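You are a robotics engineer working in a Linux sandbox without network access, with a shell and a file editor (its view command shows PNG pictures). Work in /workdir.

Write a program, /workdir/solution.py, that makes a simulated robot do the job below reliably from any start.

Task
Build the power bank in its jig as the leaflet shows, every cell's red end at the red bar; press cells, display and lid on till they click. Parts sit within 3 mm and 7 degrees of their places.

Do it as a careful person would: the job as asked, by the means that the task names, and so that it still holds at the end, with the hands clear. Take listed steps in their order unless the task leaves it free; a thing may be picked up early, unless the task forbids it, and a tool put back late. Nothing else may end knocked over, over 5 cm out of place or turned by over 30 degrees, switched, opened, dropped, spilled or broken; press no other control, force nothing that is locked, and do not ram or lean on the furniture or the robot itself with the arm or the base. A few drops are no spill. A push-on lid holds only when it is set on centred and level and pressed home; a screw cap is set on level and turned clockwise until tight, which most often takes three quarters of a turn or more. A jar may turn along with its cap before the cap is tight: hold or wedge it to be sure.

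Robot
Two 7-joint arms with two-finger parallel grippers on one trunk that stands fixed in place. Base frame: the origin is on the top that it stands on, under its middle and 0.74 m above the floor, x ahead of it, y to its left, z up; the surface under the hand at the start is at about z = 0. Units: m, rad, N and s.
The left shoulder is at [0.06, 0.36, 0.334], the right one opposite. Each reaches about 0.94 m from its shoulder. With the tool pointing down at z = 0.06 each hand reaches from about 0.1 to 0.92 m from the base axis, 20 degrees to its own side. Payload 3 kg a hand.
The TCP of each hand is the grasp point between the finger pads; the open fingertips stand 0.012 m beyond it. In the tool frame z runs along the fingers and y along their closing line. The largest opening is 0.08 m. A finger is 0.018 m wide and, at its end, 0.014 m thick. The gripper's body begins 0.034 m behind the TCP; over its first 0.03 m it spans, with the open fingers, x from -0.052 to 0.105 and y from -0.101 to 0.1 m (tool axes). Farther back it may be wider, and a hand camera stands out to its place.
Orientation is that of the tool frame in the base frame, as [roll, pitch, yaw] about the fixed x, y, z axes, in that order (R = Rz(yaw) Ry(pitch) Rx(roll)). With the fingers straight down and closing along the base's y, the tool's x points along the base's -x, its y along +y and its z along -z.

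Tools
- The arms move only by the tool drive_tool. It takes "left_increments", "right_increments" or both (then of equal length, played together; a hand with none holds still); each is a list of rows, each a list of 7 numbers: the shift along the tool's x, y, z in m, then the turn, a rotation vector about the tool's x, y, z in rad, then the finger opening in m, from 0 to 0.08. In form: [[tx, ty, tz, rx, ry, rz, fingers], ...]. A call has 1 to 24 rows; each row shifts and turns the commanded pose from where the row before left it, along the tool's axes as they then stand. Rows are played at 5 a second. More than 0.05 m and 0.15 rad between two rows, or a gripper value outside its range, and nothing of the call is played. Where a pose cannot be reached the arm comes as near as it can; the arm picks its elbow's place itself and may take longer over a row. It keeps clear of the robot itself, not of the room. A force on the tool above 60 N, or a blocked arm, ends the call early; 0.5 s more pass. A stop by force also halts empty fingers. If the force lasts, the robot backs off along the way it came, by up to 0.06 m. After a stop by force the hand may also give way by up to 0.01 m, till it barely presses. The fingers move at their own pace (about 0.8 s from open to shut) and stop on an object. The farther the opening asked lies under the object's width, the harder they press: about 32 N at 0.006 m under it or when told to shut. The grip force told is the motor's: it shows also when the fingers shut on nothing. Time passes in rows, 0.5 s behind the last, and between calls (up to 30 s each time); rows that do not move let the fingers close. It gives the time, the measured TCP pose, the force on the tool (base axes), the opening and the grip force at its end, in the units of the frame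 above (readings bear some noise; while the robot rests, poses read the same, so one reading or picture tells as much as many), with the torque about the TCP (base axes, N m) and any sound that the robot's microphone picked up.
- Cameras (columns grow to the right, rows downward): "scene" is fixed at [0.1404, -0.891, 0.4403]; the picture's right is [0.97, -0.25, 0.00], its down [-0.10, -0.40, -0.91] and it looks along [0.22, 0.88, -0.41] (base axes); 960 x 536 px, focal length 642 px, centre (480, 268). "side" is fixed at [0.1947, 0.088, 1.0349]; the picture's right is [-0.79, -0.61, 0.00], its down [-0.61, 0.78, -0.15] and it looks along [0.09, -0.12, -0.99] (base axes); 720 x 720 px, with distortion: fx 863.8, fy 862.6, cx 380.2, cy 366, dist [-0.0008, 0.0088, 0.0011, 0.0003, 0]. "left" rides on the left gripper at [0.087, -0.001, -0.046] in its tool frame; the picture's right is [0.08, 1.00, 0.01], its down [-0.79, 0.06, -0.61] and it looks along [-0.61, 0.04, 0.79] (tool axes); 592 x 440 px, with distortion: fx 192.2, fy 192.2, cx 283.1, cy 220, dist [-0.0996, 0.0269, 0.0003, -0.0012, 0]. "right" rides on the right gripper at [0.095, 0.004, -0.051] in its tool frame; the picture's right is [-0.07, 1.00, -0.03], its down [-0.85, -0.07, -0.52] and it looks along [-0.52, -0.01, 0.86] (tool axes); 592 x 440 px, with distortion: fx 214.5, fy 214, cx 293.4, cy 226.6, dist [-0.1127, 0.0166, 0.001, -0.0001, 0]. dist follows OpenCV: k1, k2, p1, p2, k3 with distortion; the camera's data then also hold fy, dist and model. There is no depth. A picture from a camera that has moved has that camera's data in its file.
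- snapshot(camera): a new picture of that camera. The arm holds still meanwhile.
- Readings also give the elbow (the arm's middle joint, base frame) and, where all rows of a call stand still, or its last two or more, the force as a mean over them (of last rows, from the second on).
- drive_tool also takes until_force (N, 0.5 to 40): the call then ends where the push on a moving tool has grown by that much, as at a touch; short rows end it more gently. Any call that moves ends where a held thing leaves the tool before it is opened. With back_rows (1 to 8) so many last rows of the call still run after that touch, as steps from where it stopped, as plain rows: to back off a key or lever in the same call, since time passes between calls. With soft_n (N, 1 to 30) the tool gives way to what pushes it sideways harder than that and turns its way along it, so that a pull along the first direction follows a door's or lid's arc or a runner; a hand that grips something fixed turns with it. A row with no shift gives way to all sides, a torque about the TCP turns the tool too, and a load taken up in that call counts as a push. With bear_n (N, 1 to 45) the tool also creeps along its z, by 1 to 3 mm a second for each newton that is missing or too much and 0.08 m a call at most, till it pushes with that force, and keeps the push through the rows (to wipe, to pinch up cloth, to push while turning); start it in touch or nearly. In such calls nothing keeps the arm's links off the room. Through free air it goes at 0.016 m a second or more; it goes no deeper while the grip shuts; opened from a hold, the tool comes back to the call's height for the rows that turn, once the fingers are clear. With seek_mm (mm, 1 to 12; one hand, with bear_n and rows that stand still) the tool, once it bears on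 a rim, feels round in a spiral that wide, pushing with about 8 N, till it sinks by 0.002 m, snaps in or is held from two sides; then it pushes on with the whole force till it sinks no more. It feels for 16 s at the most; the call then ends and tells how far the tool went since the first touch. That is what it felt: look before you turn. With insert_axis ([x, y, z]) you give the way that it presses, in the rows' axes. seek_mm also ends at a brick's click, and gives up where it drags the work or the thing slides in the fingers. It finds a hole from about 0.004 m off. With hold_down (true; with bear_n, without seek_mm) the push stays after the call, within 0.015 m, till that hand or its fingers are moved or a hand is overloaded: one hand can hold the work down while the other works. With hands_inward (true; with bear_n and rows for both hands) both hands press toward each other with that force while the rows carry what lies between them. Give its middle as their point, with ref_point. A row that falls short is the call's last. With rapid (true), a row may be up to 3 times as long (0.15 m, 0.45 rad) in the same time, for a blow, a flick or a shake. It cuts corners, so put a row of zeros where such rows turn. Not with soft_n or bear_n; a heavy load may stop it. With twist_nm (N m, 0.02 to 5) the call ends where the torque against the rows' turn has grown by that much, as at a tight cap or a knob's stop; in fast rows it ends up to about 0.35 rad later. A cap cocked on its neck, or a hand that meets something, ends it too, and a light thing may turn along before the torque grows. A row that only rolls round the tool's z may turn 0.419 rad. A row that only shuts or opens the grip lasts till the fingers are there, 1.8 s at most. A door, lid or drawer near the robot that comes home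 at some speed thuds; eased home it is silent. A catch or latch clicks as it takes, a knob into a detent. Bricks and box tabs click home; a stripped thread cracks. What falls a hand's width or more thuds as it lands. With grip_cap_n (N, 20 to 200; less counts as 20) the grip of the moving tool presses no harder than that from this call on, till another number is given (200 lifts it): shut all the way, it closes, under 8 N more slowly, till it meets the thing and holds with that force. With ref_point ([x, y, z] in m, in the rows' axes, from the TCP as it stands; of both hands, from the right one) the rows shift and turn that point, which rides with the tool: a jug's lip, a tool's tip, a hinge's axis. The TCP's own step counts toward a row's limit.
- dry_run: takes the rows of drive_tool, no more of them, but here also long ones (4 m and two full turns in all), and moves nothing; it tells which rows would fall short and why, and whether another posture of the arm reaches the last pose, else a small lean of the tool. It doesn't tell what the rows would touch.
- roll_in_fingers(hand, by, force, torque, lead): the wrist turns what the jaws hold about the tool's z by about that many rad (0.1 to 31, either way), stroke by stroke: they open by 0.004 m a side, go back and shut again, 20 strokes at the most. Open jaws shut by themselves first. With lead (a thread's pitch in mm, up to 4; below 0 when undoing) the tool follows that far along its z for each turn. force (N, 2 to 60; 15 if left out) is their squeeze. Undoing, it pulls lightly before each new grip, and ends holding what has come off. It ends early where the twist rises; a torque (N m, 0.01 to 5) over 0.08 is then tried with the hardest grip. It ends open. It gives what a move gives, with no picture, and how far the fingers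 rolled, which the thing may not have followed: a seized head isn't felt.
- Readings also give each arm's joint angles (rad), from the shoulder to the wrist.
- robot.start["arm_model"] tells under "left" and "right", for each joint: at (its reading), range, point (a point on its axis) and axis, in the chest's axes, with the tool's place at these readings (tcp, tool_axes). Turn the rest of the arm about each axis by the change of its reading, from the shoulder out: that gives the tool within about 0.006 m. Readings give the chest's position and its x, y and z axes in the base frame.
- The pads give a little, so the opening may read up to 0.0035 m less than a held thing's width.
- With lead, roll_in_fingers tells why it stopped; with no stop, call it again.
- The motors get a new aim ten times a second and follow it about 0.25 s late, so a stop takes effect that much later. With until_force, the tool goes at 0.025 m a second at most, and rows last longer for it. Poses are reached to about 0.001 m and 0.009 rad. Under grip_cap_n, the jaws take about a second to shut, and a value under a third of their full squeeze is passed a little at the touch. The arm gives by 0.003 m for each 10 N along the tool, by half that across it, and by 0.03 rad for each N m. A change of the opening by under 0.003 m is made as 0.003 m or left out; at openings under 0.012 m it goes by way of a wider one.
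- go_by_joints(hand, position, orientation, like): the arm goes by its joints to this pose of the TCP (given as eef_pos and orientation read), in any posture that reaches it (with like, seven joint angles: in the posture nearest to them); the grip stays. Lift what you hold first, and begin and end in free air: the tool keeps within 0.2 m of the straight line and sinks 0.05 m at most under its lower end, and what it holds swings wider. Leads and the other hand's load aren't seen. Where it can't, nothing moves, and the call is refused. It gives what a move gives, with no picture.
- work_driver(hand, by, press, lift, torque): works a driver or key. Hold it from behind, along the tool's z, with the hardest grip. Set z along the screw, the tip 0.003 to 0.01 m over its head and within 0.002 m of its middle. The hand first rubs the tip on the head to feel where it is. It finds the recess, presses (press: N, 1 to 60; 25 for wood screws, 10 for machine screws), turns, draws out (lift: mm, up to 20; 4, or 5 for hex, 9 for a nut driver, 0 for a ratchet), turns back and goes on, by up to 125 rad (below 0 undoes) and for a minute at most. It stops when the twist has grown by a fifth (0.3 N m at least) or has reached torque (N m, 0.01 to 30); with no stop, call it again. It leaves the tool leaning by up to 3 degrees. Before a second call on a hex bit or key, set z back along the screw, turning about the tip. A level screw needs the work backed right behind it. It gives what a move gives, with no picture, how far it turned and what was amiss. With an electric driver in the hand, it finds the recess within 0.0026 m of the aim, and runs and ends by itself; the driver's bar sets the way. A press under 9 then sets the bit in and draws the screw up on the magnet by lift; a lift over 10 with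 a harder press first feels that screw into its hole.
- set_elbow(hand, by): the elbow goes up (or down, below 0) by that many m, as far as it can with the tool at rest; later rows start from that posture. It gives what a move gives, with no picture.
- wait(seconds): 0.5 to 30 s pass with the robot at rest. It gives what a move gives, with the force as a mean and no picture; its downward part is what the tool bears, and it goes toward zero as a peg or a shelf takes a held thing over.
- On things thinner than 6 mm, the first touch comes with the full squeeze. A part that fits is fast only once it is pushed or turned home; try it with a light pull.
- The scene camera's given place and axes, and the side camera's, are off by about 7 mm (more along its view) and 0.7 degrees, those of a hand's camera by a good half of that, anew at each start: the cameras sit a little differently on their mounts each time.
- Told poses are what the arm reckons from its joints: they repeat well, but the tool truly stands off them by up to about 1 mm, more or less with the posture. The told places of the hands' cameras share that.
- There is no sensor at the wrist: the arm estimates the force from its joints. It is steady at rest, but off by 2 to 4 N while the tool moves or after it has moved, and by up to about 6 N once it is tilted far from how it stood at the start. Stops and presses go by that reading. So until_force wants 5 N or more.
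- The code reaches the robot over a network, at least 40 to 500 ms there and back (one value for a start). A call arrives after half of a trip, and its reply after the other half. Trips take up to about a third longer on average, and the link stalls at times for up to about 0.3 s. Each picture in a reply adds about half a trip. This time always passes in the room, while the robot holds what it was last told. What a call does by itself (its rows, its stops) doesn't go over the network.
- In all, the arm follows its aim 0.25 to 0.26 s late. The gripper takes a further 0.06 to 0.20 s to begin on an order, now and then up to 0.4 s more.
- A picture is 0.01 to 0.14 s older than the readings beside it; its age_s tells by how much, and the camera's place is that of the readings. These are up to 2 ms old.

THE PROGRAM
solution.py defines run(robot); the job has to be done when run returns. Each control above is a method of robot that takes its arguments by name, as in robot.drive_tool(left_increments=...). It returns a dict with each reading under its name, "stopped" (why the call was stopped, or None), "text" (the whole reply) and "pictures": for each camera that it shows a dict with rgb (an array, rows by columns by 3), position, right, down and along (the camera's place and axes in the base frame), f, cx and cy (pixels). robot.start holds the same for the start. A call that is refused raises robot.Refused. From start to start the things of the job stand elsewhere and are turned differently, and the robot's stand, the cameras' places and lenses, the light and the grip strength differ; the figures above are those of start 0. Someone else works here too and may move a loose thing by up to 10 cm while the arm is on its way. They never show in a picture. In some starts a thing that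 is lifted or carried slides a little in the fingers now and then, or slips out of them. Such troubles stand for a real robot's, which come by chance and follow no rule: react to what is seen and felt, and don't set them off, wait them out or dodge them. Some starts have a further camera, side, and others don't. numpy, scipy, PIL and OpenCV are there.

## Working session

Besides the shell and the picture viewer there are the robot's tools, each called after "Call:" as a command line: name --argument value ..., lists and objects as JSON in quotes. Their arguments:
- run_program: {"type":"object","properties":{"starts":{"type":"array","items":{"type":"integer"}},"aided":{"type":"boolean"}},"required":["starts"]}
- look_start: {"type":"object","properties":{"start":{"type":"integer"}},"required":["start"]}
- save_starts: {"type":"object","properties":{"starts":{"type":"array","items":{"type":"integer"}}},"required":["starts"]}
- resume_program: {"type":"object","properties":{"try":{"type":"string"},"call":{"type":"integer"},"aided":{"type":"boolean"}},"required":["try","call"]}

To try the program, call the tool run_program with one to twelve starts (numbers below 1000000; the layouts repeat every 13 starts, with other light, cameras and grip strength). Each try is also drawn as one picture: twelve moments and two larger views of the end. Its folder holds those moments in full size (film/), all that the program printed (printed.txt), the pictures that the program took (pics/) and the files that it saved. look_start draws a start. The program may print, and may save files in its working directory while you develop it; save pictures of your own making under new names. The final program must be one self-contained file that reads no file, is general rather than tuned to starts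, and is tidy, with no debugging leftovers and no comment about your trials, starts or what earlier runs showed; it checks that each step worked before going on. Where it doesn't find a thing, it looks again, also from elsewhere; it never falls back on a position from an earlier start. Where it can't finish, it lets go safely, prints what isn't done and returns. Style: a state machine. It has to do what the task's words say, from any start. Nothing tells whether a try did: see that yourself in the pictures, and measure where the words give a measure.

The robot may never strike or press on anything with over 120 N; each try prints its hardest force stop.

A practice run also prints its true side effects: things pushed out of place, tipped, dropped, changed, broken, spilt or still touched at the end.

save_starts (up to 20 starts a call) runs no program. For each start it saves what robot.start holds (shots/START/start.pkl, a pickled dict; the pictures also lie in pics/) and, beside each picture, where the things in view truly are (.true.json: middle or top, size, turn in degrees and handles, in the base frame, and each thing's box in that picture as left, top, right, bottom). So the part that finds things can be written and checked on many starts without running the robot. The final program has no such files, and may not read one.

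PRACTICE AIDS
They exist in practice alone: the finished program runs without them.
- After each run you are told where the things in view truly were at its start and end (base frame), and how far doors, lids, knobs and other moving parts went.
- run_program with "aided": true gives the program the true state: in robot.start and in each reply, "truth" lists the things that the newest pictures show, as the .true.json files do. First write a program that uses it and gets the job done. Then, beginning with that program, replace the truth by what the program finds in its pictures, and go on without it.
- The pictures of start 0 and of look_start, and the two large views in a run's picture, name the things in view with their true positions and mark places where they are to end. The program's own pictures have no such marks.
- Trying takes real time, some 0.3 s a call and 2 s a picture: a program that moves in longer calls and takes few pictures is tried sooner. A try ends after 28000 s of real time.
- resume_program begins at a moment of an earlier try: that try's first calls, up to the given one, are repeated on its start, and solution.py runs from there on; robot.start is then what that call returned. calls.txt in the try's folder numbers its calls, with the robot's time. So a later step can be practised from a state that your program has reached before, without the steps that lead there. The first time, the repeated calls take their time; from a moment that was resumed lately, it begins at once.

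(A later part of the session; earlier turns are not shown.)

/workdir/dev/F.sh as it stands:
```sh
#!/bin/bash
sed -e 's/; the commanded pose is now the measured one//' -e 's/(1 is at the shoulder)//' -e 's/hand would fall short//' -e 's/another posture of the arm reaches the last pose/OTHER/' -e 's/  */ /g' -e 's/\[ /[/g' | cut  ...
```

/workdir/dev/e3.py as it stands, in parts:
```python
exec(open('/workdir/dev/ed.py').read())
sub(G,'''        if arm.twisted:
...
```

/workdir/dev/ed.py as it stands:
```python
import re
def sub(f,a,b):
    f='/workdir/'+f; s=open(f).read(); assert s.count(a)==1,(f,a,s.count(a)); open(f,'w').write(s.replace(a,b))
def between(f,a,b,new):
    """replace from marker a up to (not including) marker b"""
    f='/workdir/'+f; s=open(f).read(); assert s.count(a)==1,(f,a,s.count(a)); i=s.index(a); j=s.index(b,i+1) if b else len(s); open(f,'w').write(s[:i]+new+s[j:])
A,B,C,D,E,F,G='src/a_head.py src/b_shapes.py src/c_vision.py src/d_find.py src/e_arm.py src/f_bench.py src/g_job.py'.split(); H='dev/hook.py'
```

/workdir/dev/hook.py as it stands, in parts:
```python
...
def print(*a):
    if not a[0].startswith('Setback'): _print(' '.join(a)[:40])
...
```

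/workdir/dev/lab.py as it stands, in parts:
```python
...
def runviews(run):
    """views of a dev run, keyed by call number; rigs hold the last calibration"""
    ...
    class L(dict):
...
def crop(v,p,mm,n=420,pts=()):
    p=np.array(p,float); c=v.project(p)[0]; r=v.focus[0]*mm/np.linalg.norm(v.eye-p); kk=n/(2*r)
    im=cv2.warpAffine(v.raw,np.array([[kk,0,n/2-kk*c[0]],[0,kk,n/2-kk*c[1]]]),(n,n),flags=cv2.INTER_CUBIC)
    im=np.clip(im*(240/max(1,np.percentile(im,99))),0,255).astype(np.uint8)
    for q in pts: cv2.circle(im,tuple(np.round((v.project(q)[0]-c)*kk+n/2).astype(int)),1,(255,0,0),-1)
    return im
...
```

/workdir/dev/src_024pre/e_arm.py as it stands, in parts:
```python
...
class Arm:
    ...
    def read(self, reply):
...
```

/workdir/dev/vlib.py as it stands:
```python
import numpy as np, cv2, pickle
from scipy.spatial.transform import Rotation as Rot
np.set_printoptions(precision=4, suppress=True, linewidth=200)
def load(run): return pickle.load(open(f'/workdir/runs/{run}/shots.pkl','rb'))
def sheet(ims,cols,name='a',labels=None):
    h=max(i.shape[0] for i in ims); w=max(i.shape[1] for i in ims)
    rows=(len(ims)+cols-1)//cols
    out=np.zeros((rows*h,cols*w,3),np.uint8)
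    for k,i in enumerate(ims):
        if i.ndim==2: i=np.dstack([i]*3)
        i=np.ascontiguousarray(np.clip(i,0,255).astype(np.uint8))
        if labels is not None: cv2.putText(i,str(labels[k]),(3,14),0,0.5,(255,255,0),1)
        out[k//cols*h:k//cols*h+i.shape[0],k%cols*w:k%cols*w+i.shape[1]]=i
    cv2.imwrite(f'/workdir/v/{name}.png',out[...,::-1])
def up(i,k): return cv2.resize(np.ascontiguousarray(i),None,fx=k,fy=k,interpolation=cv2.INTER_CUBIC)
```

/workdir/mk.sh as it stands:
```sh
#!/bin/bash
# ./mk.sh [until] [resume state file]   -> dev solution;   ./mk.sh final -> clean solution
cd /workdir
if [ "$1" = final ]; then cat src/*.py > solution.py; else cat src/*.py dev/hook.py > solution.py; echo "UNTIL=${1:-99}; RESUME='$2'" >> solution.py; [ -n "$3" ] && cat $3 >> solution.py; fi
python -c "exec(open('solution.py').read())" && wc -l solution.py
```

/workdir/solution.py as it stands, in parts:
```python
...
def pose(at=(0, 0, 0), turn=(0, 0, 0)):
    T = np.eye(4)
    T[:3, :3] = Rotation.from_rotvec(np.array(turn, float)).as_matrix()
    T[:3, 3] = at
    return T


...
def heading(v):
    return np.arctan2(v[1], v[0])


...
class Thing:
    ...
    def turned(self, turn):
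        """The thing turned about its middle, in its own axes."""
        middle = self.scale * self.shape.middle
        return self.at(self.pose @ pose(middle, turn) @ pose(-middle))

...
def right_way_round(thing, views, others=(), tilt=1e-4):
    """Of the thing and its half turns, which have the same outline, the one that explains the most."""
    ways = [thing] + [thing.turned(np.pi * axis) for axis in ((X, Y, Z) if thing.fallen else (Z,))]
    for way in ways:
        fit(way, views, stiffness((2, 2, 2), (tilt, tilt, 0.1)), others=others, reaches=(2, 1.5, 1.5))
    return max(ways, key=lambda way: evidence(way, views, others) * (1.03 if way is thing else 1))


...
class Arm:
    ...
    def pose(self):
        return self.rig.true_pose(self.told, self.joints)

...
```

Call:
resume_program --try "025_start93" --call 228 --aided true

```text
start 93: the program ran to its end; ended at 479 s after 119 calls; force stops 0; side effects: none; picture: runs/026_start93/film.png
truly, at the start (base frame, m): power bank shell middle [0.463, 0.022, 0.008], turned -101.0 degrees; red contact bar middle [0.515, 0.235, 0.009], turned -94.0 degrees; black contact bar middle [0.477, 0.238, 0.009], turned -94.0 degrees; power bank board middle [0.38, -0.129, 0.012], turned -100.0 degrees; port plate middle [0.256, -0.121, 0.011], turned -10.0 degrees; cell strap middle [0.306, -0.16, 0.009], turned -100.0 degrees; lamp reflector middle [0.408, -0.3, 0.002], turned 50.0 degrees; power button middle [0.124, -0.074, 0.003], turned 153.0 degrees; round cell middle [0.321, 0.386, 0.006], turned -108.0 degrees; round cell middle [0.41, 0.243, 0.01], turned -94.0 degrees; round cell middle [0.407, 0.193, 0.01], turned -94.0 degrees; round cell middle [0.159, 0.243, 0.006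], turned 33.0 degrees; round cell middle [0.242, 0.22, 0.008], turned -75.0 degrees; round cell middle [0.214, 0.134, 0.006], turned -150.0 degrees; charge display middle [0.551, -0.24, 0.002], turned 17.0 degrees; power bank lid middle [0.318, -0.308, 0.013], turned 62.0 degrees
truly, at the end (base frame, m): power bank shell middle [0.33, 0.037, 0.016], turned -94.0 degrees; red contact bar middle [0.364, 0.058, 0.015], turned 86.0 degrees; black contact bar middle [0.477, 0.238, 0.009], turned -94.0 degrees; power bank board middle [0.38, -0.129, 0.012], turned -100.0 degrees; port plate middle [0.256, -0.121, 0.011], turned -10.0 degrees; cell strap middle [0.306, -0.16, 0.009], turned -100.0 degrees; lamp reflector middle [0.408, -0.3, 0.002], turned 50.0 degrees; power button middle [0.124, -0.074, 0.003], turned 153.0 degrees; round cell middle [0.321, 0.386, 0.006], turned -108.0 degrees; round cell middle [0.41, 0.243, 0.01], turned -94.0 degrees; round cell middle [0.407, 0.193, 0.01], turned -94.0 degrees; round cell middle [0.159, 0.243, 0.006], turned 33.0 degrees; round cell middle [0.242, 0.22, 0.008], turned -75.0 degrees; round cell middle [0.214, 0.134, 0.006], turned -150.0 degrees; charge display middle [0.551, -0.24, 0.002], turned 17.0 degrees; power bank lid middle [0.318, -0.308, 0.013], turned 62.0 degrees
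```

```bash
cd /workdir && cat runs/026_start93/log.txt | grep -v " dry \|home" | dev/F.sh 170 | head -50; grep -n "^def bar_shape" -A42 src/b_shapes.py
```

```text
== step 1 red bar call 228 t 106 cpu 1 mb 87
 make_room -> approach
 sight [232, 235] [-0.06 0.55 0.15 -16.06 -0.02 -0. ] [0.13 0.5 ] foot 0.00
 sight [232, 235, 238] [0.11 -0.02 0.04 -1.24 -0. -0. ] [0.13 0.49 0.03] foot 0.00
 approach left grip 0 at -3 cost 1.5 drop 0.0 [395. 71. 15.] [-0.02 -0.3 -0.52] [0. -0. -0.52]
 [240] feel [-0.61 1.12 2.44] z 14.00 F [-0.3 3.5 -0.9] gap 0.00
 [241] feel [-0.92 -0.08 1.35] z 13.37 F [0.7 2.3 2.4] gap 0.00
 drag -> next_step
== step 1 red bar call 242 t 121 cpu 5 mb 111
 stray red bar [245] within 190: [420.41 72.52 -1.92] tilt 90 share 0.94 TRUE [421. 73. -2.] 90 40s
 stray red bar [257] within 25: [420.46 72.82 -2.31] tilt 90 share 0.87 TRUE [421. 73. -2.] 90 28s
 search -> next_step
== step 1 red bar call 266 t 210 cpu 74 mb 163
 sight [271, 274] [-0.03 0.49 -0.05 0. 0.02 -0. ] [0.49 0.69] foot 0.10
 sight [271, 274, 277] [-0.03 -0.1 0. -0. -0.06 0. ] [0.49 0.7 0.79] foot 0.00
 approach left grip 17 at -45 cost 4.9 drop 0.0 [418. 30. 10.] [-0. 0. -1.62] [-0.79 -0. -3.14]
 [279] feel [0.07 0.79 -0.11] z 9.07 F [-0.8 0.4 -2.5] gap 22.10
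 grasp gap-width -1.22 hold [-42.14 -8.11 -11.14 90. -0.01 -180. ]
 bring -> hand_over
 [285] TRUTH off [0.57 -0.29 0.03] tilt 135
 take right grip 2 at 36 cost 2.7 [413.95 -15.92 145.09 0.78 -0. 0. 3.14]
 [291] TRUTH off [-76.17 -1.22 104.72] tilt 135
 [293] TRUTH off [-76.26 -1. 49.98] tilt 135
 [295] TRUTH off [-75.61 -0.01 16.22] tilt 135
 [297] feel [-0.46 -0.15 -0.61] z 144.86 F [-0.5 -0.2 1.4] gap 14.10
 [299] TRUTH off [-76. 0.08 5.59] tilt 135
 taken [0.63 -0. -0.55 -0. -0.2 0. ] gap 1.3 [0.1 -0.2 1.1]
 [302] unwind from [-1.25 0.66 1.59 2.96 -0.37 0.11 -2.29]
 hand_over hold change [-75.87 8.11 13.05 -90.01 0.15 0.17]
 [320] TRUTH off [-0.32 -0.64 0.8 ] tilt 180
 bring hold change [0.39 -0.02 0. 0. -0. -0. ]
 [325] feel [0.44 -0.02 0.88] z 31.49 F [-0.3 -0.4 1.5] gap 1.30
 [328] unwind from [2.58 -1.02 -1.81 2.33 -1.27 0.97 0.22]
 base [344, 347] [-0.5 -0.01 0.07] 0.94
 verdict True [0.52 0.37] felt True share 0.93
== step 2 black bar call 347 t 285 cpu 79 mb 163
END left 14 calls 347 t 285 {'dry_run': 24, 'drive_tool': 51, 'snapshot': 11, 'go_by_joints': 16, 'gj': 341}
236:def bar_shape(colour, back):
237-    """The contacts are on the face opposite to back."""
238-    s = Shape(3.0)
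239-    x, y, height = BAR
240-    s.solid((-x, -y, 0), (x, y, height))
241-    s.patch((-x, back * y, 0), (x, back * y, height), colour, back * Y, rim=True)
242-    s.line((-x, back * y, height), (x, back * y, height), Z, back * Y, colour, rim=True)
243-    s.line((-x, -back * y, height), (x, -back * y, height), Z, -back * Y, colour, rim=True)
244-    for side in (1, -1):
245-        s.mark((-40, side * y, height / 2), (40, side * y, height / 2), side * Y, colour, has=side * back)
246-    s.spacing = 0.8
247-    for end in (1, -1):
248-        s.line((end * x, -0.6 * y, height), (end * x, 0.6 * y, height), Z, end * X, colour, rim=True)
249-        s.patch((end * x, -y, 0), (end * x, y, height), colour, end * X, rim=True)
250-    return s.done()
251-
252-
253-def board_shape():
254-    s = Shape(2.0)
255-    x, y, top = BOARD
256-    s.box((-x, -y, 0), (x, y, top), BLUE)
257-    for at in SOCKET[2:4]:
258-        s.solid((SOCKET[0], at - SOCKET[4], top), (SOCKET[1], at + SOCKET[4], SOCKET[5]))
259-        s.patch((SOCKET[0], at - SOCKET[4], SOCKET[5]), (SOCKET[1], at + SOCKET[4], SOCKET[5]), WHITE, rim=True)
260-    for at in BOARD_HOLE[1:3]:
261-        s.disc(np.array([BOARD_HOLE[0], at, top]), BOARD_HOLE[3], BLUE, rim=True, hole=True)
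262-    s.disc(np.r_[LAMP_AT, DIODE[1]], DIODE[0], YELLOW)
263-    low, high = np.subtract(SWITCH_AT, SWITCH[0]), np.add(SWITCH_AT, SWITCH[0])
264-    s.solid(np.r_[low, top], np.r_[high, SWITCH[1]])
265-    s.solid(np.r_[low + 2, top], np.r_[high - 2, SWITCH[2]])
266-    s.patch(np.r_[low, SWITCH[1]], np.r_[high, SWITCH[1]], WHITE, rim=True)
267-    return s.done()
268-
269-
270-def plate_shape():
271-    s = Shape(2.0)
272-    s.box((-PLATE[0], -PLATE[1], 0), PLATE, BLACK)
273-    for face, end in itertools.product((1, -1), repeat=2):
274-        s.mark((face * PLATE[0], 9 * end, 10), (face * PLATE[0], 23 * end, 10), face * X, BLACK, has=end)
275-    return s.done()
276-
277-
278-def cell_shape():
```

```bash
cd /workdir; grep -n "^def fallen_bar_shape" -A50 src/b_shapes.py; sed -n 190,290p src/d_find.py; grep -l "tilt 1[38][05]" runs/02[0-6]*/log.txt
```

```text
344:def fallen_bar_shape(colour, back):
345-    s = Shape(3.0)
346-    s.box((-BAR[0], -BAR[1], 0), BAR, colour)
347-    face = -back * BAR[1]
348-    s.patch((-CONTACTS[0], face, CONTACTS[1]), (CONTACTS[0], face, CONTACTS[2]), WHITE, -back * Y)
349-    for at in (np.arange(6) - 2.5) * PITCH:
350-        for side in (1, -1):
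351-            s.line((at + side * PAD[0], face, PAD[1]), (at + side * PAD[0], face, PAD[2]), -back * Y, side * X, YELLOW)
352-    s.marks = list(bar_shape(colour, back).marks)
353-    return s.done()
354-
355-
356-def fallen_plate_shape():
357-    s = Shape(2.0)
358-    s.box((-PLATE[0], -PLATE[1], 0), PLATE, BLACK)
359-    for face, at in itertools.product((1, -1), SOCKET[2:4]):
360-        s.patch((face * PLATE[0], at - PORT[0], PORT[1]), (face * PLATE[0], at + PORT[0], PORT[2]), WHITE, face * X)
361-    s.marks = list(plate_shape().marks)
362-    return s.done()
363-
364-
365-def fallen_reflector_shape():
366-    """Its sides mirror what is round them, so it looks slimmer than it is."""
367-    s = Shape(1.0)
368-    radius, height, lens = REFLECTOR
369-    s.post(0.85 * radius, height)
370-    s.disc(height * Z, lens, WHITE)
371-    s.flank(Z, (height - 1) * Z, 0.85 * radius, WHITE)
372-    s.girdle(0 * Z, radius, -Z, WHITE)
373-    s.girdle(height * Z, radius, Z, WHITE, rim=True)
374-    return s.done()
375-
376-
377-def fallen_display_shape():
378-    s = Shape(1.2)
379-    x, y, height, screen_x, screen_y = DISPLAY
380-    s.box((-x, -y, 0), (x, y, height), WHITE)
381-    s.patch((-screen_x, -screen_y, height), (screen_x, screen_y, height), BLACK)
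382-    s.mark((0, -8, height), (0, 8, height), Z, WHITE, has=-1)
383-    s.mark((0, -8, 0), (0, 8, 0), -Z, WHITE)
384-    return s.done()
385-
386-
387-SHAPES = {"leaflet": leaflet_shape(), "trunk": trunk_shape(), "foot": foot_shape(),
388-          "neighbours": neighbours_shape(), "jig": jig_shape(), "shell": shell_shape(),
389-          "red bar": bar_shape(RED, 1), "black bar": bar_shape(BLACK, -1),
390-          "board": board_shape(), "port plate": plate_shape(), "cell": cell_shape(), "strap": strap_shape(),
391-          "button": button_shape(), "reflector": reflector_shape(), "display": display_shape(), "lid": lid_shape()}
392-# The parts that can fall over, with the edges that show from any side.
393-FALLEN_SHAPES = {"red bar": fallen_bar_shape(RED, 1), "black bar": fallen_bar_shape(BLACK, -1),
394-                 "port plate": fallen_plate_shape(), "button": button_shape(),
            fit(thing, near, stiffness((6, 6, 6), (tilt, tilt, 0.1)), others=others, reaches=reaches)
            share = agreement(thing, near, others)[0]
            rated.append((share + 0.5 * likeness(thing, views, others), share, thing))
    _, share, thing = max(rated, key=lambda entry: entry[0], default=(0, 0, guesses[0]))
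    return thing, share


def sightings(kind, plan, scales, level, others=(), tries=6):
    """The things of a kind that the plan suggests, each with its agreement, best first."""
    pattern, yaws = PATTERNS[kind]
    found = []
    for at, yaw, score in itertools.islice(plan.matches(pattern, np.mean(scales), yaws), tries):
        ways = (np.eye(4), HALF_TURN) if kind in TWO_WAYS else (np.eye(4),)
        guesses = [Thing(kind, pose((*at[:2], level - SHAPES[kind].low[2]), yaw * Z) @ way, scale)
                   for scale in scales for way in ways]
        thing, share = best_fit(guesses, plan.views, others, tilt=0.005 if kind == "jig" else 0.15)
        found.append((share + score, thing, share))
    apart = []
    for _, thing, share in sorted(found, key=lambda entry: -entry[0]):
        if all(np.linalg.norm(thing.middle - other.middle) > 12 for other, _ in apart):
            apart.append((thing, share))
    return apart


# Quarter turns from upright to the other ways in which a part can lie or lean, as far as their outlines differ.
FALLS = {"red bar": (X, -X, X / 3, -X / 3), "black bar": (X, -X, X / 3, -X / 3), "port plate": (Y, Y / 3, -Y / 3),
         "display": (2 * X, X, Y), "reflector": (X,), "button": (X,), "strap": (Y / 5,), "cell": (X / 4, -X / 4)}


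def pattern_of(thing):
    """What a thing that lies at the origin looks like in a plan, and the turns to try."""
    point, _, out, colour = thing.shape.seen_from(thing.local(1e4 * Z))
    point, out = thing.place(point)[:, :2], unit(out @ thing.pose[:2, :3].T)
    return ([(own, sign * np.mean(colour == own), (point + by * out)[colour == own][::1 + len(point) // 35])
             for own in np.unique(colour) for sign, by in ((1, -1.5), (-1, 4))], turns(360, min(280 / thing.radius, 20)))


def evidence(thing, views, others=()):
    """The length of edge that the thing explains in a picture, beyond what chance would."""
    share, count = agreement(thing, views, others)
    return (share - 0.35 + 0.3 * min(likeness(thing, views, others), 0)) * count * thing.shape.usual_spacing / max(len(views), 1)


def right_way_round(thing, views, others=(), tilt=1e-4):
    """Of the thing and its half turns, which have the same outline, the one that explains the most."""
    ways = [thing] + [thing.turned(np.pi * axis) for axis in ((X, Y, Z) if thing.fallen else (Z,))]
    for way in ways:
        fit(way, views, stiffness((2, 2, 2), (tilt, tilt, 0.1)), others=others, reaches=(2, 1.5, 1.5))
    return max(ways, key=lambda way: evidence(way, views, others) * (1.03 if way is thing else 1))


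def ends_mistaken(button, views):
    """Whether the button's dark socket shows where its top was thought to be, or its top where the socket was."""
    radius, height, _, socket = BUTTON
    votes = 0
    for view, out in itertools.product(views, (1, -1)):
        points = button.place(np.insert(np.r_[circle(socket / 3), circle((socket + radius) / 2)], 2, height * (out > 0), axis=1))
        pixels, shows = view.project(points)
        if shows.all() and unit(button.local(view.eye))[2] * out > 0.35 and not view.behind_gripper(points).any():
            middle, ring = np.median(view.colours(pixels[None])[..., 0].reshape(2, -1), axis=1)
            votes += out * np.sign(0.8 * ring - middle)
    return votes > 0


def guesses_at(last, plans, within, count=4):
    """Rough places of a lost part on each of its faces, by plans at several heights."""
    yield last
    for fall in (0 * X, *FALLS.get(last.kind, ())):
        rest = pose(turn=fall * np.pi / 2) @ pose(-last.scale * last.shape.middle)
        model = Thing(last.kind, rest, last.scale, FALLEN_SHAPES.get(last.kind))
        pattern, yaws = pattern_of(model) if np.abs(fall).max() > 0.5 else PATTERNS[last.kind]
        matches = [match for plan in plans for match in itertools.islice(plan.matches(pattern, last.scale, yaws, 0.15), 60)]
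        taken = []
        for at, yaw, _ in sorted(matches, key=lambda match: -match[2]):
            apart = all(np.linalg.norm((at - old) * (1, 1, 0.4)) > 10 for old in taken)
            if apart and len(taken) < count and np.linalg.norm((at - last.middle)[:2]) < within:
                taken.append(at)
                for way in (0, np.pi):
                    placed = pose(at - model.corners()[:, 2].max() / 2 * Z, (yaw + way) * Z) @ rest
                    for shape in {model.shape, model.shape if fall.any() else SHAPES[last.kind]}:
                        yield Thing(last.kind, placed, last.scale, shape)


def strays(last, plans, within, others=()):
    """Where and how a lost part may lie now. A bar that shows only its back is taken to have kept its heading."""
    for guess, tilt in itertools.product(guesses_at(last, plans, within), (1e-4, 0.2)):
        thing, views = guess.at(guess.pose), nearest_views(plans[0].views, guess.middle, 5)
        if tilt > 0.1:
            shake(thing, views, others)
        else:
            slide(thing, views, lattice((4.5, 3), (4.5, 3), (8, 4), (0, 0), (0, 0), (2 / thing.radius, 1)), others)
        fit(thing, views, stiffness((4, 4, 4), (tilt, tilt, 0.2)), others=others, reaches=(3, 2, 1.5))
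        if len(views) > 1 and agreement(thing, views, others)[0] > 0.3:
            slide_lengthwise(thing, views, others)
            if "bar" in last.kind and thing.pose[:3, 0] @ last.pose[:3, 0] < 0:
                thing = thing.turned(np.pi * (Z if thing.pose[2, 2] > 0.7 else Y))
            yield right_way_round(thing, views, others, tilt)
runs/020_start56/log.txt
runs/020_start59/log.txt
runs/022_start71/log.txt
runs/023_start81/log.txt
runs/023_start86/log.txt
runs/025_start96/log.txt
runs/026_start93/log.txt
```

```bash
cd /workdir/dev && cat > t71.py <<'E'
exec(open('lab.py').read())
V,_=runviews('026_start93'); ns=list(V.S); print([(n,V.S[n]['state'],V.S[n]['hand']) for n in ns])
ims=[];L=[]
for n in (232,235,257,259,277,285,291,293,295):
    if n in V.S:
        v=V[n]; c=[1000*np.array(x['centre']) for x in v.s['truth'] if 'red contact' in x['name']]
        if c: ims.append(crop(v,c[0],50,400)); L.append(n)
sheet(ims,3,labels=L)
E
python t71.py
```

```text
[(232, 'approach', 'left'), (235, 'approach', 'left'), (238, 'approach', 'left'), (245, 'search', 'left'), (248, 'search', 'left'), (251, 'search', 'left'), (254, 'search', 'left'), (257, 'search', 'left'), (260, 'search', 'left'), (263, 'search', 'left'), (266, 'search', 'left'), (271, 'approach', 'left'), (274, 'approach', 'left'), (277, 'approach', 'left'), (281, 'grasp', 'left'), (285, 'hand_over', 'left'), (291, 'hand_over', 'right'), (293, 'hand_over', 'right'), (295, 'hand_over', 'right'), (299, 'hand_over', 'right'), (320, 'bring', 'right'), (344, 'check', 'right'), (347, 'check', 'right')]
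```

View /workdir/v/a.png

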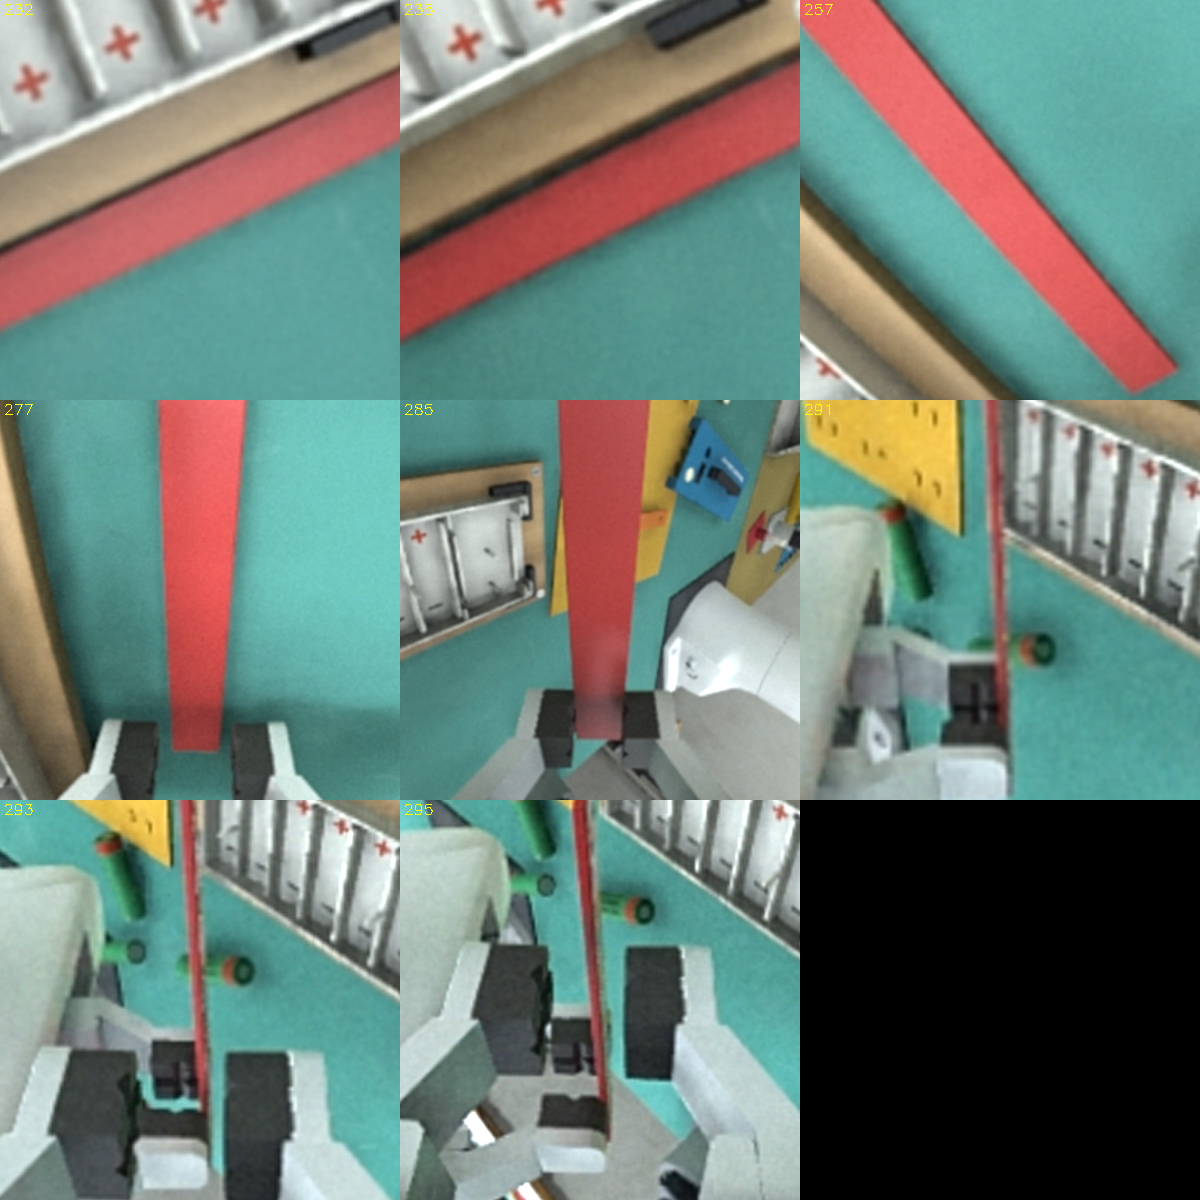

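```bash
cd /workdir && cat > dev/e4.py <<'E'
exec(open('/workdir/dev/ed.py').read())
sub(D,'''            if "bar" in last.kind and thing.pose[:3, 0] @ last.pose[:3, 0] < 0:
                thing = thing.turned(np.pi * (Z if thing.pose[2, 2] > 0.7 else Y))
            yield right_way_round(thing, views, others, tilt)
''','''            thing = right_way_round(thing, views, others, tilt)
            end_for_end = "bar" in last.kind and not thing.upright and thing.pose[:3, 0] @ last.pose[:3, 0] < 0
            yield thing.turned(np.pi * Y) if end_for_end else thing
''')
sub(D,"A bar that shows only its back is taken to have kept its heading.","A bar's long edges look alike, so it is taken to have kept its heading.")
E
python dev/e4.py; grep -H "tilt 1[38][05]" runs/02[0-5]*/log.txt | cut -c1-150 | dev/F.sh; ./mk.sh 14 /workdir/runs/025_start89/state962.pkl; echo "PATIENCE=12" >> solution.py
```

```text
runs/020_start56/log.txt: [1715] TRUTH off [0.43 -0.15 -0.31] tilt 135
runs/020_start56/log.txt: [1775] TRUTH off [-0.77 -0.07 0.34] tilt 180
runs/020_start56/log.txt: [1784] TRUTH off [-0.62 0.31 0.38] tilt 180
runs/020_start56/log.txt: [1790] TRUTH off [-0.57 -0.16 0.88] tilt 180
runs/020_start56/log.txt: [1804] TRUTH off [-0.77 0.76 0.64] tilt 180
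runs/020_start56/log.txt: [1819] TRUTH off [-0.62 0.22 0.8 ] tilt 180
runs/020_start56/log.txt: [1825] TRUTH off [-0.5 0.62 0.92] tilt 180
runs/020_start56/log.txt: [1833] TRUTH off [-0.32 0.52 0.38] tilt 180
runs/020_start56/log.txt: [1840] TRUTH off [-0.28 0.59 0.2 ] tilt 180
runs/020_start56/log.txt: [1846] TRUTH off [-0.48 0.52 0.3 ] tilt 180
runs/020_start56/log.txt: [1861] TRUTH off [-0.13 0.26 0.58] tilt 180
runs/020_start56/log.txt: [1883] TRUTH off [-0.04 -0.47 1.12] tilt 180
runs/020_start56/log.txt: [1889] TRUTH off [-0.31 0.35 0.74] tilt 180
runs/020_start56/log.txt: [1896] TRUTH off [-0.46 0.07 0.57] tilt 180
runs/020_start56/log.txt: [2028] TRUTH off [0.58 -0.47 0.74] tilt 180
runs/020_start56/log.txt: [2035] TRUTH off [-0.03 0.16 0.52] tilt 180
runs/020_start56/log.txt: [2042] TRUTH off [0.2 0.25 0.27] tilt 180
runs/020_start56/log.txt: [2048] TRUTH off [-0.03 0.13 0.74] tilt 180
runs/020_start56/log.txt: [2054] TRUTH off [0.21 -0.36 0.45] tilt 180
runs/020_start56/log.txt: [2071] TRUTH off [-0.15 0.55 0.67] tilt 180
runs/020_start56/log.txt: [2077] TRUTH off [0.19 -0.36 0.68] tilt 180
runs/020_start56/log.txt: [2083] TRUTH off [0.2 0.46 0.45] tilt 180
runs/020_start56/log.txt: [2091] TRUTH off [-0.41 0.56 0.82] tilt 180
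runs/020_start56/log.txt: [2100] TRUTH off [0.21 0.56 1.45] tilt 180
runs/020_start56/log.txt: [2117] TRUTH off [0.49 0.16 0.57] tilt 180
runs/020_start56/log.txt: [2123] TRUTH off [0.22 0.52 0.53] tilt 180
runs/020_start56/log.txt: [2131] TRUTH off [-0.47 0.28 0.23] tilt 180
runs/020_start56/log.txt: [2138] TRUTH off [-0.01 0.38 0.36] tilt 180
runs/020_start56/log.txt: [2144] TRUTH off [-0.36 0.41 0.55] tilt 180
runs/020_start56/log.txt: [2159] TRUTH off [-0.11 0.19 1.14] tilt 180
runs/020_start56/log.txt: [2187] TRUTH off [-0.69 -0.21 1.36] tilt 180
runs/020_start56/log.txt: [2195] TRUTH off [0.2 0.38 0.73] tilt 180
runs/020_start56/log.txt: [2203] TRUTH off [-0.25 0.64 1.12] tilt 180
runs/020_start56/log.txt: [2209] TRUTH off [-0.24 -0.24 1.55] tilt 180
runs/020_start59/log.txt: [982] TRUTH off [-0.02 -0.31 0.21] tilt 135
runs/020_start59/log.txt: [987] TRUTH off [9.95 1.54 104.37] tilt 135
runs/020_start59/log.txt: [989] TRUTH off [9.55 1.45 48.81] tilt 135
runs/020_start59/log.txt: [991] TRUTH off [9.77 1.35 16.16] tilt 135
runs/020_start59/log.txt: [995] TRUTH off [10.42 0.06 3.83] tilt 135
runs/020_start59/log.txt: [1002] TRUTH off [1.2 -0.47 0.05] tilt 180
runs/020_start59/log.txt: [1009] TRUTH off [0.84 -0.07 0.74] tilt 180
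runs/020_start59/log.txt: [1015] TRUTH off [1.13 -0.08 0.66] tilt 180
runs/020_start59/log.txt: [1024] TRUTH off [1.61 0.01 0.2 ] tilt 180
runs/020_start59/log.txt: [1030] TRUTH off [1.32 0.53 -0.38] tilt 180
runs/022_start71/log.txt: [975] TRUTH off [0.34 -0.12 -1.53] tilt 135
runs/022_start71/log.txt: [980] TRUTH off [8.33 -5.63 107.24] tilt 135
runs/022_start71/log.txt: [982] TRUTH off [9.34 -5.74 52.3 ] tilt 135
runs/022_start71/log.txt: [984] TRUTH off [9.03 -5.78 19.23] tilt 135
runs/022_start71/log.txt: [1010] TRUTH off [0.94 -0.4 -1.26] tilt 135
runs/022_start71/log.txt: [1031] TRUTH off [1.1 -0.4 -0.98] tilt 135
runs/022_start71/log.txt: [1036] TRUTH off [6.18 -4.65 105.1 ] tilt 135
runs/022_start71/log.txt: [1038] TRUTH off [7.31 -4.4 51.73] tilt 135
runs/022_start71/log.txt: [1040] TRUTH off [7.23 -4.31 17.97] tilt 135
runs/022_start71/log.txt: [1089] TRUTH off [0.47 0.26 -0.04] tilt 135
runs/022_start71/log.txt: [1094] TRUTH off [4.34 0.14 102.13] tilt 135
runs/022_start71/log.txt: [1096] TRUTH off [4.13 0.33 46.72] tilt 135
runs/022_start71/log.txt: [1098] TRUTH off [3.94 0.02 13.64] tilt 135
runs/022_start71/log.txt: [1102] TRUTH off [4.35 0.22 1.54] tilt 135
runs/022_start71/log.txt: [1116] TRUTH off [-0.21 -0.78 0.25] tilt 180
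runs/022_start71/log.txt: [1124] TRUTH off [-0.27 -0.78 0.33] tilt 180
runs/022_start71/log.txt: [1136] TRUTH off [0.34 -0.46 -0.06] tilt 180
runs/022_start71/log.txt: [1164] TRUTH off [0.28 -0.59 0.47] tilt 180
runs/022_start71/log.txt: [1173] TRUTH off [0.08 -0.32 0.79] tilt 180
runs/022_start71/log.txt: [1179] TRUTH off [0.82 0.03 0.68] tilt 180
runs/022_start71/log.txt: [1185] TRUTH off [0.52 -0.6 0.56] tilt 180
runs/022_start71/log.txt: [1193] TRUTH off [-0.14 -0.65 0.52] tilt 180
runs/022_start71/log.txt: [1208] TRUTH off [0.06 -0.57 -0.13] tilt 180
runs/022_start71/log.txt: [1217] TRUTH off [0.38 -0.6 0.22] tilt 180
runs/022_start71/log.txt: [1224] TRUTH off [0.93 -0.15 -0.07] tilt 180
runs/022_start71/log.txt: [1230] TRUTH off [0.44 -0.35 0.4 ] tilt 180
runs/022_start71/log.txt: [1236] TRUTH off [0.55 0.08 0.55] tilt 180
runs/022_start71/log.txt: [1252] TRUTH off [0.6 -0.29 0.58] tilt 180
runs/022_start71/log.txt: [1277] TRUTH off [0.13 0.12 1.03] tilt 180
runs/022_start71/log.txt: [1285] TRUTH off [0.41 0.13 0.92] tilt 180
runs/023_start81/log.txt: [1462] TRUTH off [0.49 0.38 -0.09] tilt 180
runs/023_start86/log.txt: stray button [956] within 190: [551.41 -316.19 3.11] tilt 180 share 0.97 TRUE [551. -317. 3.] 180 8s
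runs/025_start96/log.txt: stray button [772] within 190: [237.08 -90.35 -0.54] tilt 180 share 0.89 TRUE [237. -90. -1.] 180 8s
runs/025_start96/log.txt: stray button [784] within 25: [236.87 -90.26 -1.06] tilt 180 share 0.87 TRUE [237. -90. -1.] 180 9s
runs/025_start96/log.txt: [811] TRUTH off [-0.4 0.18 0.95] tilt 180
runs/025_start96/log.txt: stray button [830] within 25: [202.77 -27.48 -1.05] tilt 180 share 0.90 TRUE [203. -27. -1.] 180 6s
2515 solution.py
```

Call:
resume_program --try "025_start89" --call 962 --aided true

```text
start 89: the program ran to its end; ended at 1896 s after 216 calls; force stops 0; side effects: none; picture: runs/027_start89/film.png
truly, at the start (base frame, m): power bank shell middle [0.397, 0.016, 0.005], turned -94.0 degrees; red contact bar middle [0.463, 0.221, 0.006], turned -88.0 degrees; black contact bar middle [0.424, 0.22, 0.006], turned -88.0 degrees; power bank board middle [0.371, -0.157, 0.01], turned -88.0 degrees; port plate middle [0.244, -0.174, 0.008], turned 2.0 degrees; cell strap middle [0.302, -0.204, 0.006], turned -88.0 degrees; lamp reflector middle [0.163, 0.02, -0.001], turned 74.0 degrees; power button middle [0.323, -0.316, 0.001], turned -66.0 degrees; round cell middle [0.449, 0.36, 0.003], turned -162.0 degrees; round cell middle [0.355, 0.219, 0.007], turned -88.0 degrees; round cell middle [0.356, 0.168, 0.007], turned -88.0 degrees; round cell middle [0.29, 0.291, 0.007], turned 5.0 degrees; round cell middle [0.112, 0.11, 0.003], turned -16.0 degrees; round cell middle [0.258, 0.165, 0.007], turned -88.0 degrees; charge display middle [0.362, -0.353, -0.001], turned -120.0 degrees; power bank lid middle [0.453, -0.199, 0.019], turned -88.0 degrees
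truly, at the end (base frame, m): power bank shell middle [0.293, 0.006, 0.013], turned -88.0 degrees; red contact bar middle [0.362, 0.044, -0.005], turned -90.0 degrees; black contact bar middle [0.259, 0.028, 0.012], turned -88.0 degrees; power bank board middle [0.294, -0.06, 0.016], turned -91.0 degrees; port plate middle [0.295, -0.083, 0.014], turned -88.0 degrees; cell strap middle [0.293, 0.031, 0.023], turned -88.0 degrees; lamp reflector middle [0.325, -0.071, 0.011], turned -91.0 degrees; power button middle [0.323, -0.316, 0.001], turned -66.0 degrees; round cell middle [0.292, 0.041, 0.013], turned -88.0 degrees; round cell middle [0.292, 0.063, 0.013], turned -89.0 degrees; round cell middle [0.291, 0.084, 0.013], turned -89.0 degrees; round cell middle [0.293, -0.003, 0.013], turned -88.0 degrees; round cell middle [0.294, -0.025, 0.013], turned -89.0 degrees; round cell middle [0.293, 0.019, 0.013], turned -89.0 degrees; charge display middle [0.302, -0.049, 0.017], turned -90.0 degrees; power bank lid middle [0.453, -0.199, 0.019], turned -88.0 degrees
Not done: reflector, button, lid
```

```bash
cd /workdir && cat runs/027_start89/log.txt | grep -v " dry \|home\|== step\|-> next" | dev/F.sh 150 | head -24; sed -n '/\[1462\] TRUTH/,+3p' runs/023_start81/log.txt | dev/F.sh;  grep -B14 "\[1462\] TRUTH" runs/023_start81/log.txt | grep "== step\|stray" | dev/F.sh; cd dev; cat > t71.py <<'E'
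exec(open('lab.py').read())
V,_=runviews('027_start89'); ns=list(V.S)
ims=[];L=[]
for n in ns[:3]+ns[7:10]:
        v=V[n]; ims.append(crop(v,(325,-71,11),35,330)); L.append(n)
sheet(ims,3,labels=L)
E
python t71.py
```

```text
 make_room -> approach
 sight [966, 969] [0.26 -0.06 -0.22 -3.39 0. -0. ] [0.5 0.43] foot 11.16
 sight [966, 969, 972] [0.21 0.12 -0.12 1.01 -0. -0. ] [0.42 0.41 0.14] foot 11.37
 !! approach [972] the reflector isn't where it was
 stray reflector [977] within 190: [324.96 -75.02 12.98] tilt 90 share 0.57 TRUE [325. -71. 11.] 90 9s
 stray reflector [989] within 25: [325.06 -69.88 11.02] tilt 90 share 0.60 TRUE [325. -71. 11.] 90 8s
 !! make_room [998] the reflector lies where no hand gets at it
 stray reflector [1003] within 190: [325.07 -74.74 13.07] tilt 90 share 0.52 TRUE [325. -71. 11.] 90 7s
 stray reflector [1015] within 25: [325.18 -69.93 11.15] tilt 90 share 0.56 TRUE [325. -71. 11.] 90 10s
 make_room -> approach
 sight [1028, 1031] [0.04 -0.19 -0.28 -3.04 0. 0. ] [0.55 0.41] foot 11.18
 sight [1028, 1031, 1034] [0.04 -0.02 -0.03 -0.11 -0. 0. ] [0.52 0.41 0.17] foot 11.22
 !! approach [1034] the reflector isn't where it was
 stray reflector [1039] within 190: None None TRUE [325. -71. 11.] 90 7s
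 search -> search_widely
 !! make_room [1092] the reflector lies where no hand gets at it
 stray reflector [1097] within 190: [59.19 272.04 4.95] tilt 16 share 0.51 TRUE [325. -71. 11.] 90 5s
 stray reflector [1109] within 25: None None TRUE [325. -71. 11.] 90 0s
 stray reflector [1097] within 190: [186.18 414.4 0.66] tilt 44 share 0.47 TRUE [325. -71. 11.] 90 5s
 stray reflector [1121] within 25: None None TRUE [325. -71. 11.] 90 0s
 stray reflector [1097] within 190: None None TRUE [325. -71. 11.] 90 5s
 search -> search_widely
 give_up -> finish
 finish -> None
 [1462] TRUTH off [0.49 0.38 -0.09] tilt 180
 bring hold change [0.28 -0.09 0. -0. -0. 0.01]
 home 1 [0.01 0.35 0.2 -3.12 1.07 0.54]
 [1464] feel [0.31 0.06 -0.38] z 31.87 F [1.6 -1. 2. ] gap 12.40
== step 13 reflector call 1305 t 2856 cpu 779 mb 281
 stray reflector [1319] within 190: [200.5 -248.84 -2.23] tilt 0 share 0.98 TRUE [204. -220. 15.] 0 6s
 stray reflector [1331] within 25: [200.78 -248.95 -2.25] tilt 0 share 0.99 TRUE [204. -220. 15.] 0 5s
== step 13 reflector call 1340 t 2896 cpu 791 mb 281
```

View /workdir/v/a.png

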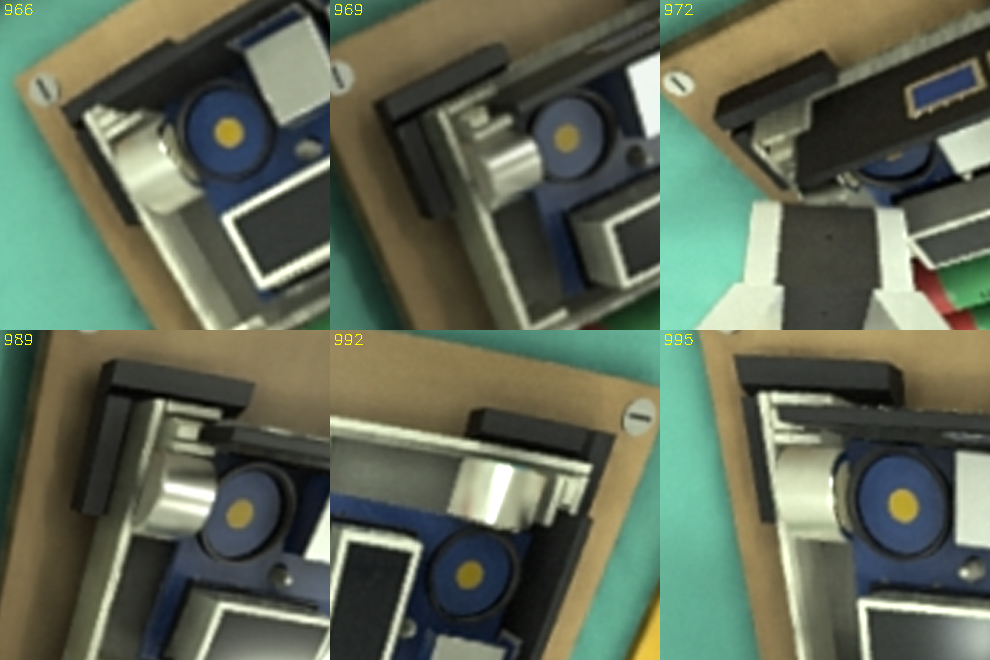

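```bash
cd /workdir/dev; cat > t71.py <<'E'
exec(open('lab.py').read())
ims=[];L=[]
for run in ('023_start81','020_start59'):
  V,_=runviews(run); got={0:[],180:[],90:[]}
  for n,s in V.S.items():
    for x in s['truth'] or []:
        if x['name']=='lamp reflector' and s['kind']=='reflector' and s['hold'] is None and round(x['tilt']) in got:
            c=1000*np.array(x['centre'])
            if np.linalg.norm(1000*np.array(s['pic']['position'])-c)<170: got[round(x['tilt'])].append((n,c))
  print(run,{k:len(v) for k,v in got.items()})
  for k in got:
    for n,c in got[k][::max(1,len(got[k])//6)][:6]: ims.append(crop(V[n],c,14,200)); L.append(f'{k} {n}')
sheet(ims,6,labels=L)
E
python t71.py; grep -n "^def reflector_shape" -A14 ../src/b_shapes.py
```

```text
023_start81 {0: 4, 180: 3, 90: 0}
020_start59 {0: 4, 180: 0, 90: 0}
312:def reflector_shape():
313-    s = Shape(1.0, glints=True)
314-    radius, height, lens = REFLECTOR
315-    s.post(radius, height)
316-    s.disc(height * Z, lens, WHITE)
317-    return s.done()
318-
319-
320-def display_shape():
321-    s = Shape(1.2, glints=True)
322-    x, y, height, screen_x, screen_y = DISPLAY
323-    s.solid((-x, -y, 0), (x, y, height))
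324-    s.patch((-screen_x, -screen_y, height), (screen_x, screen_y, height), BLACK)
325-    for side in (1, -1):
326-        s.mark((side * (x - 0.6), -y + 2, height), (side * (x - 0.6), y - 2, height), Z, WHITE)
```

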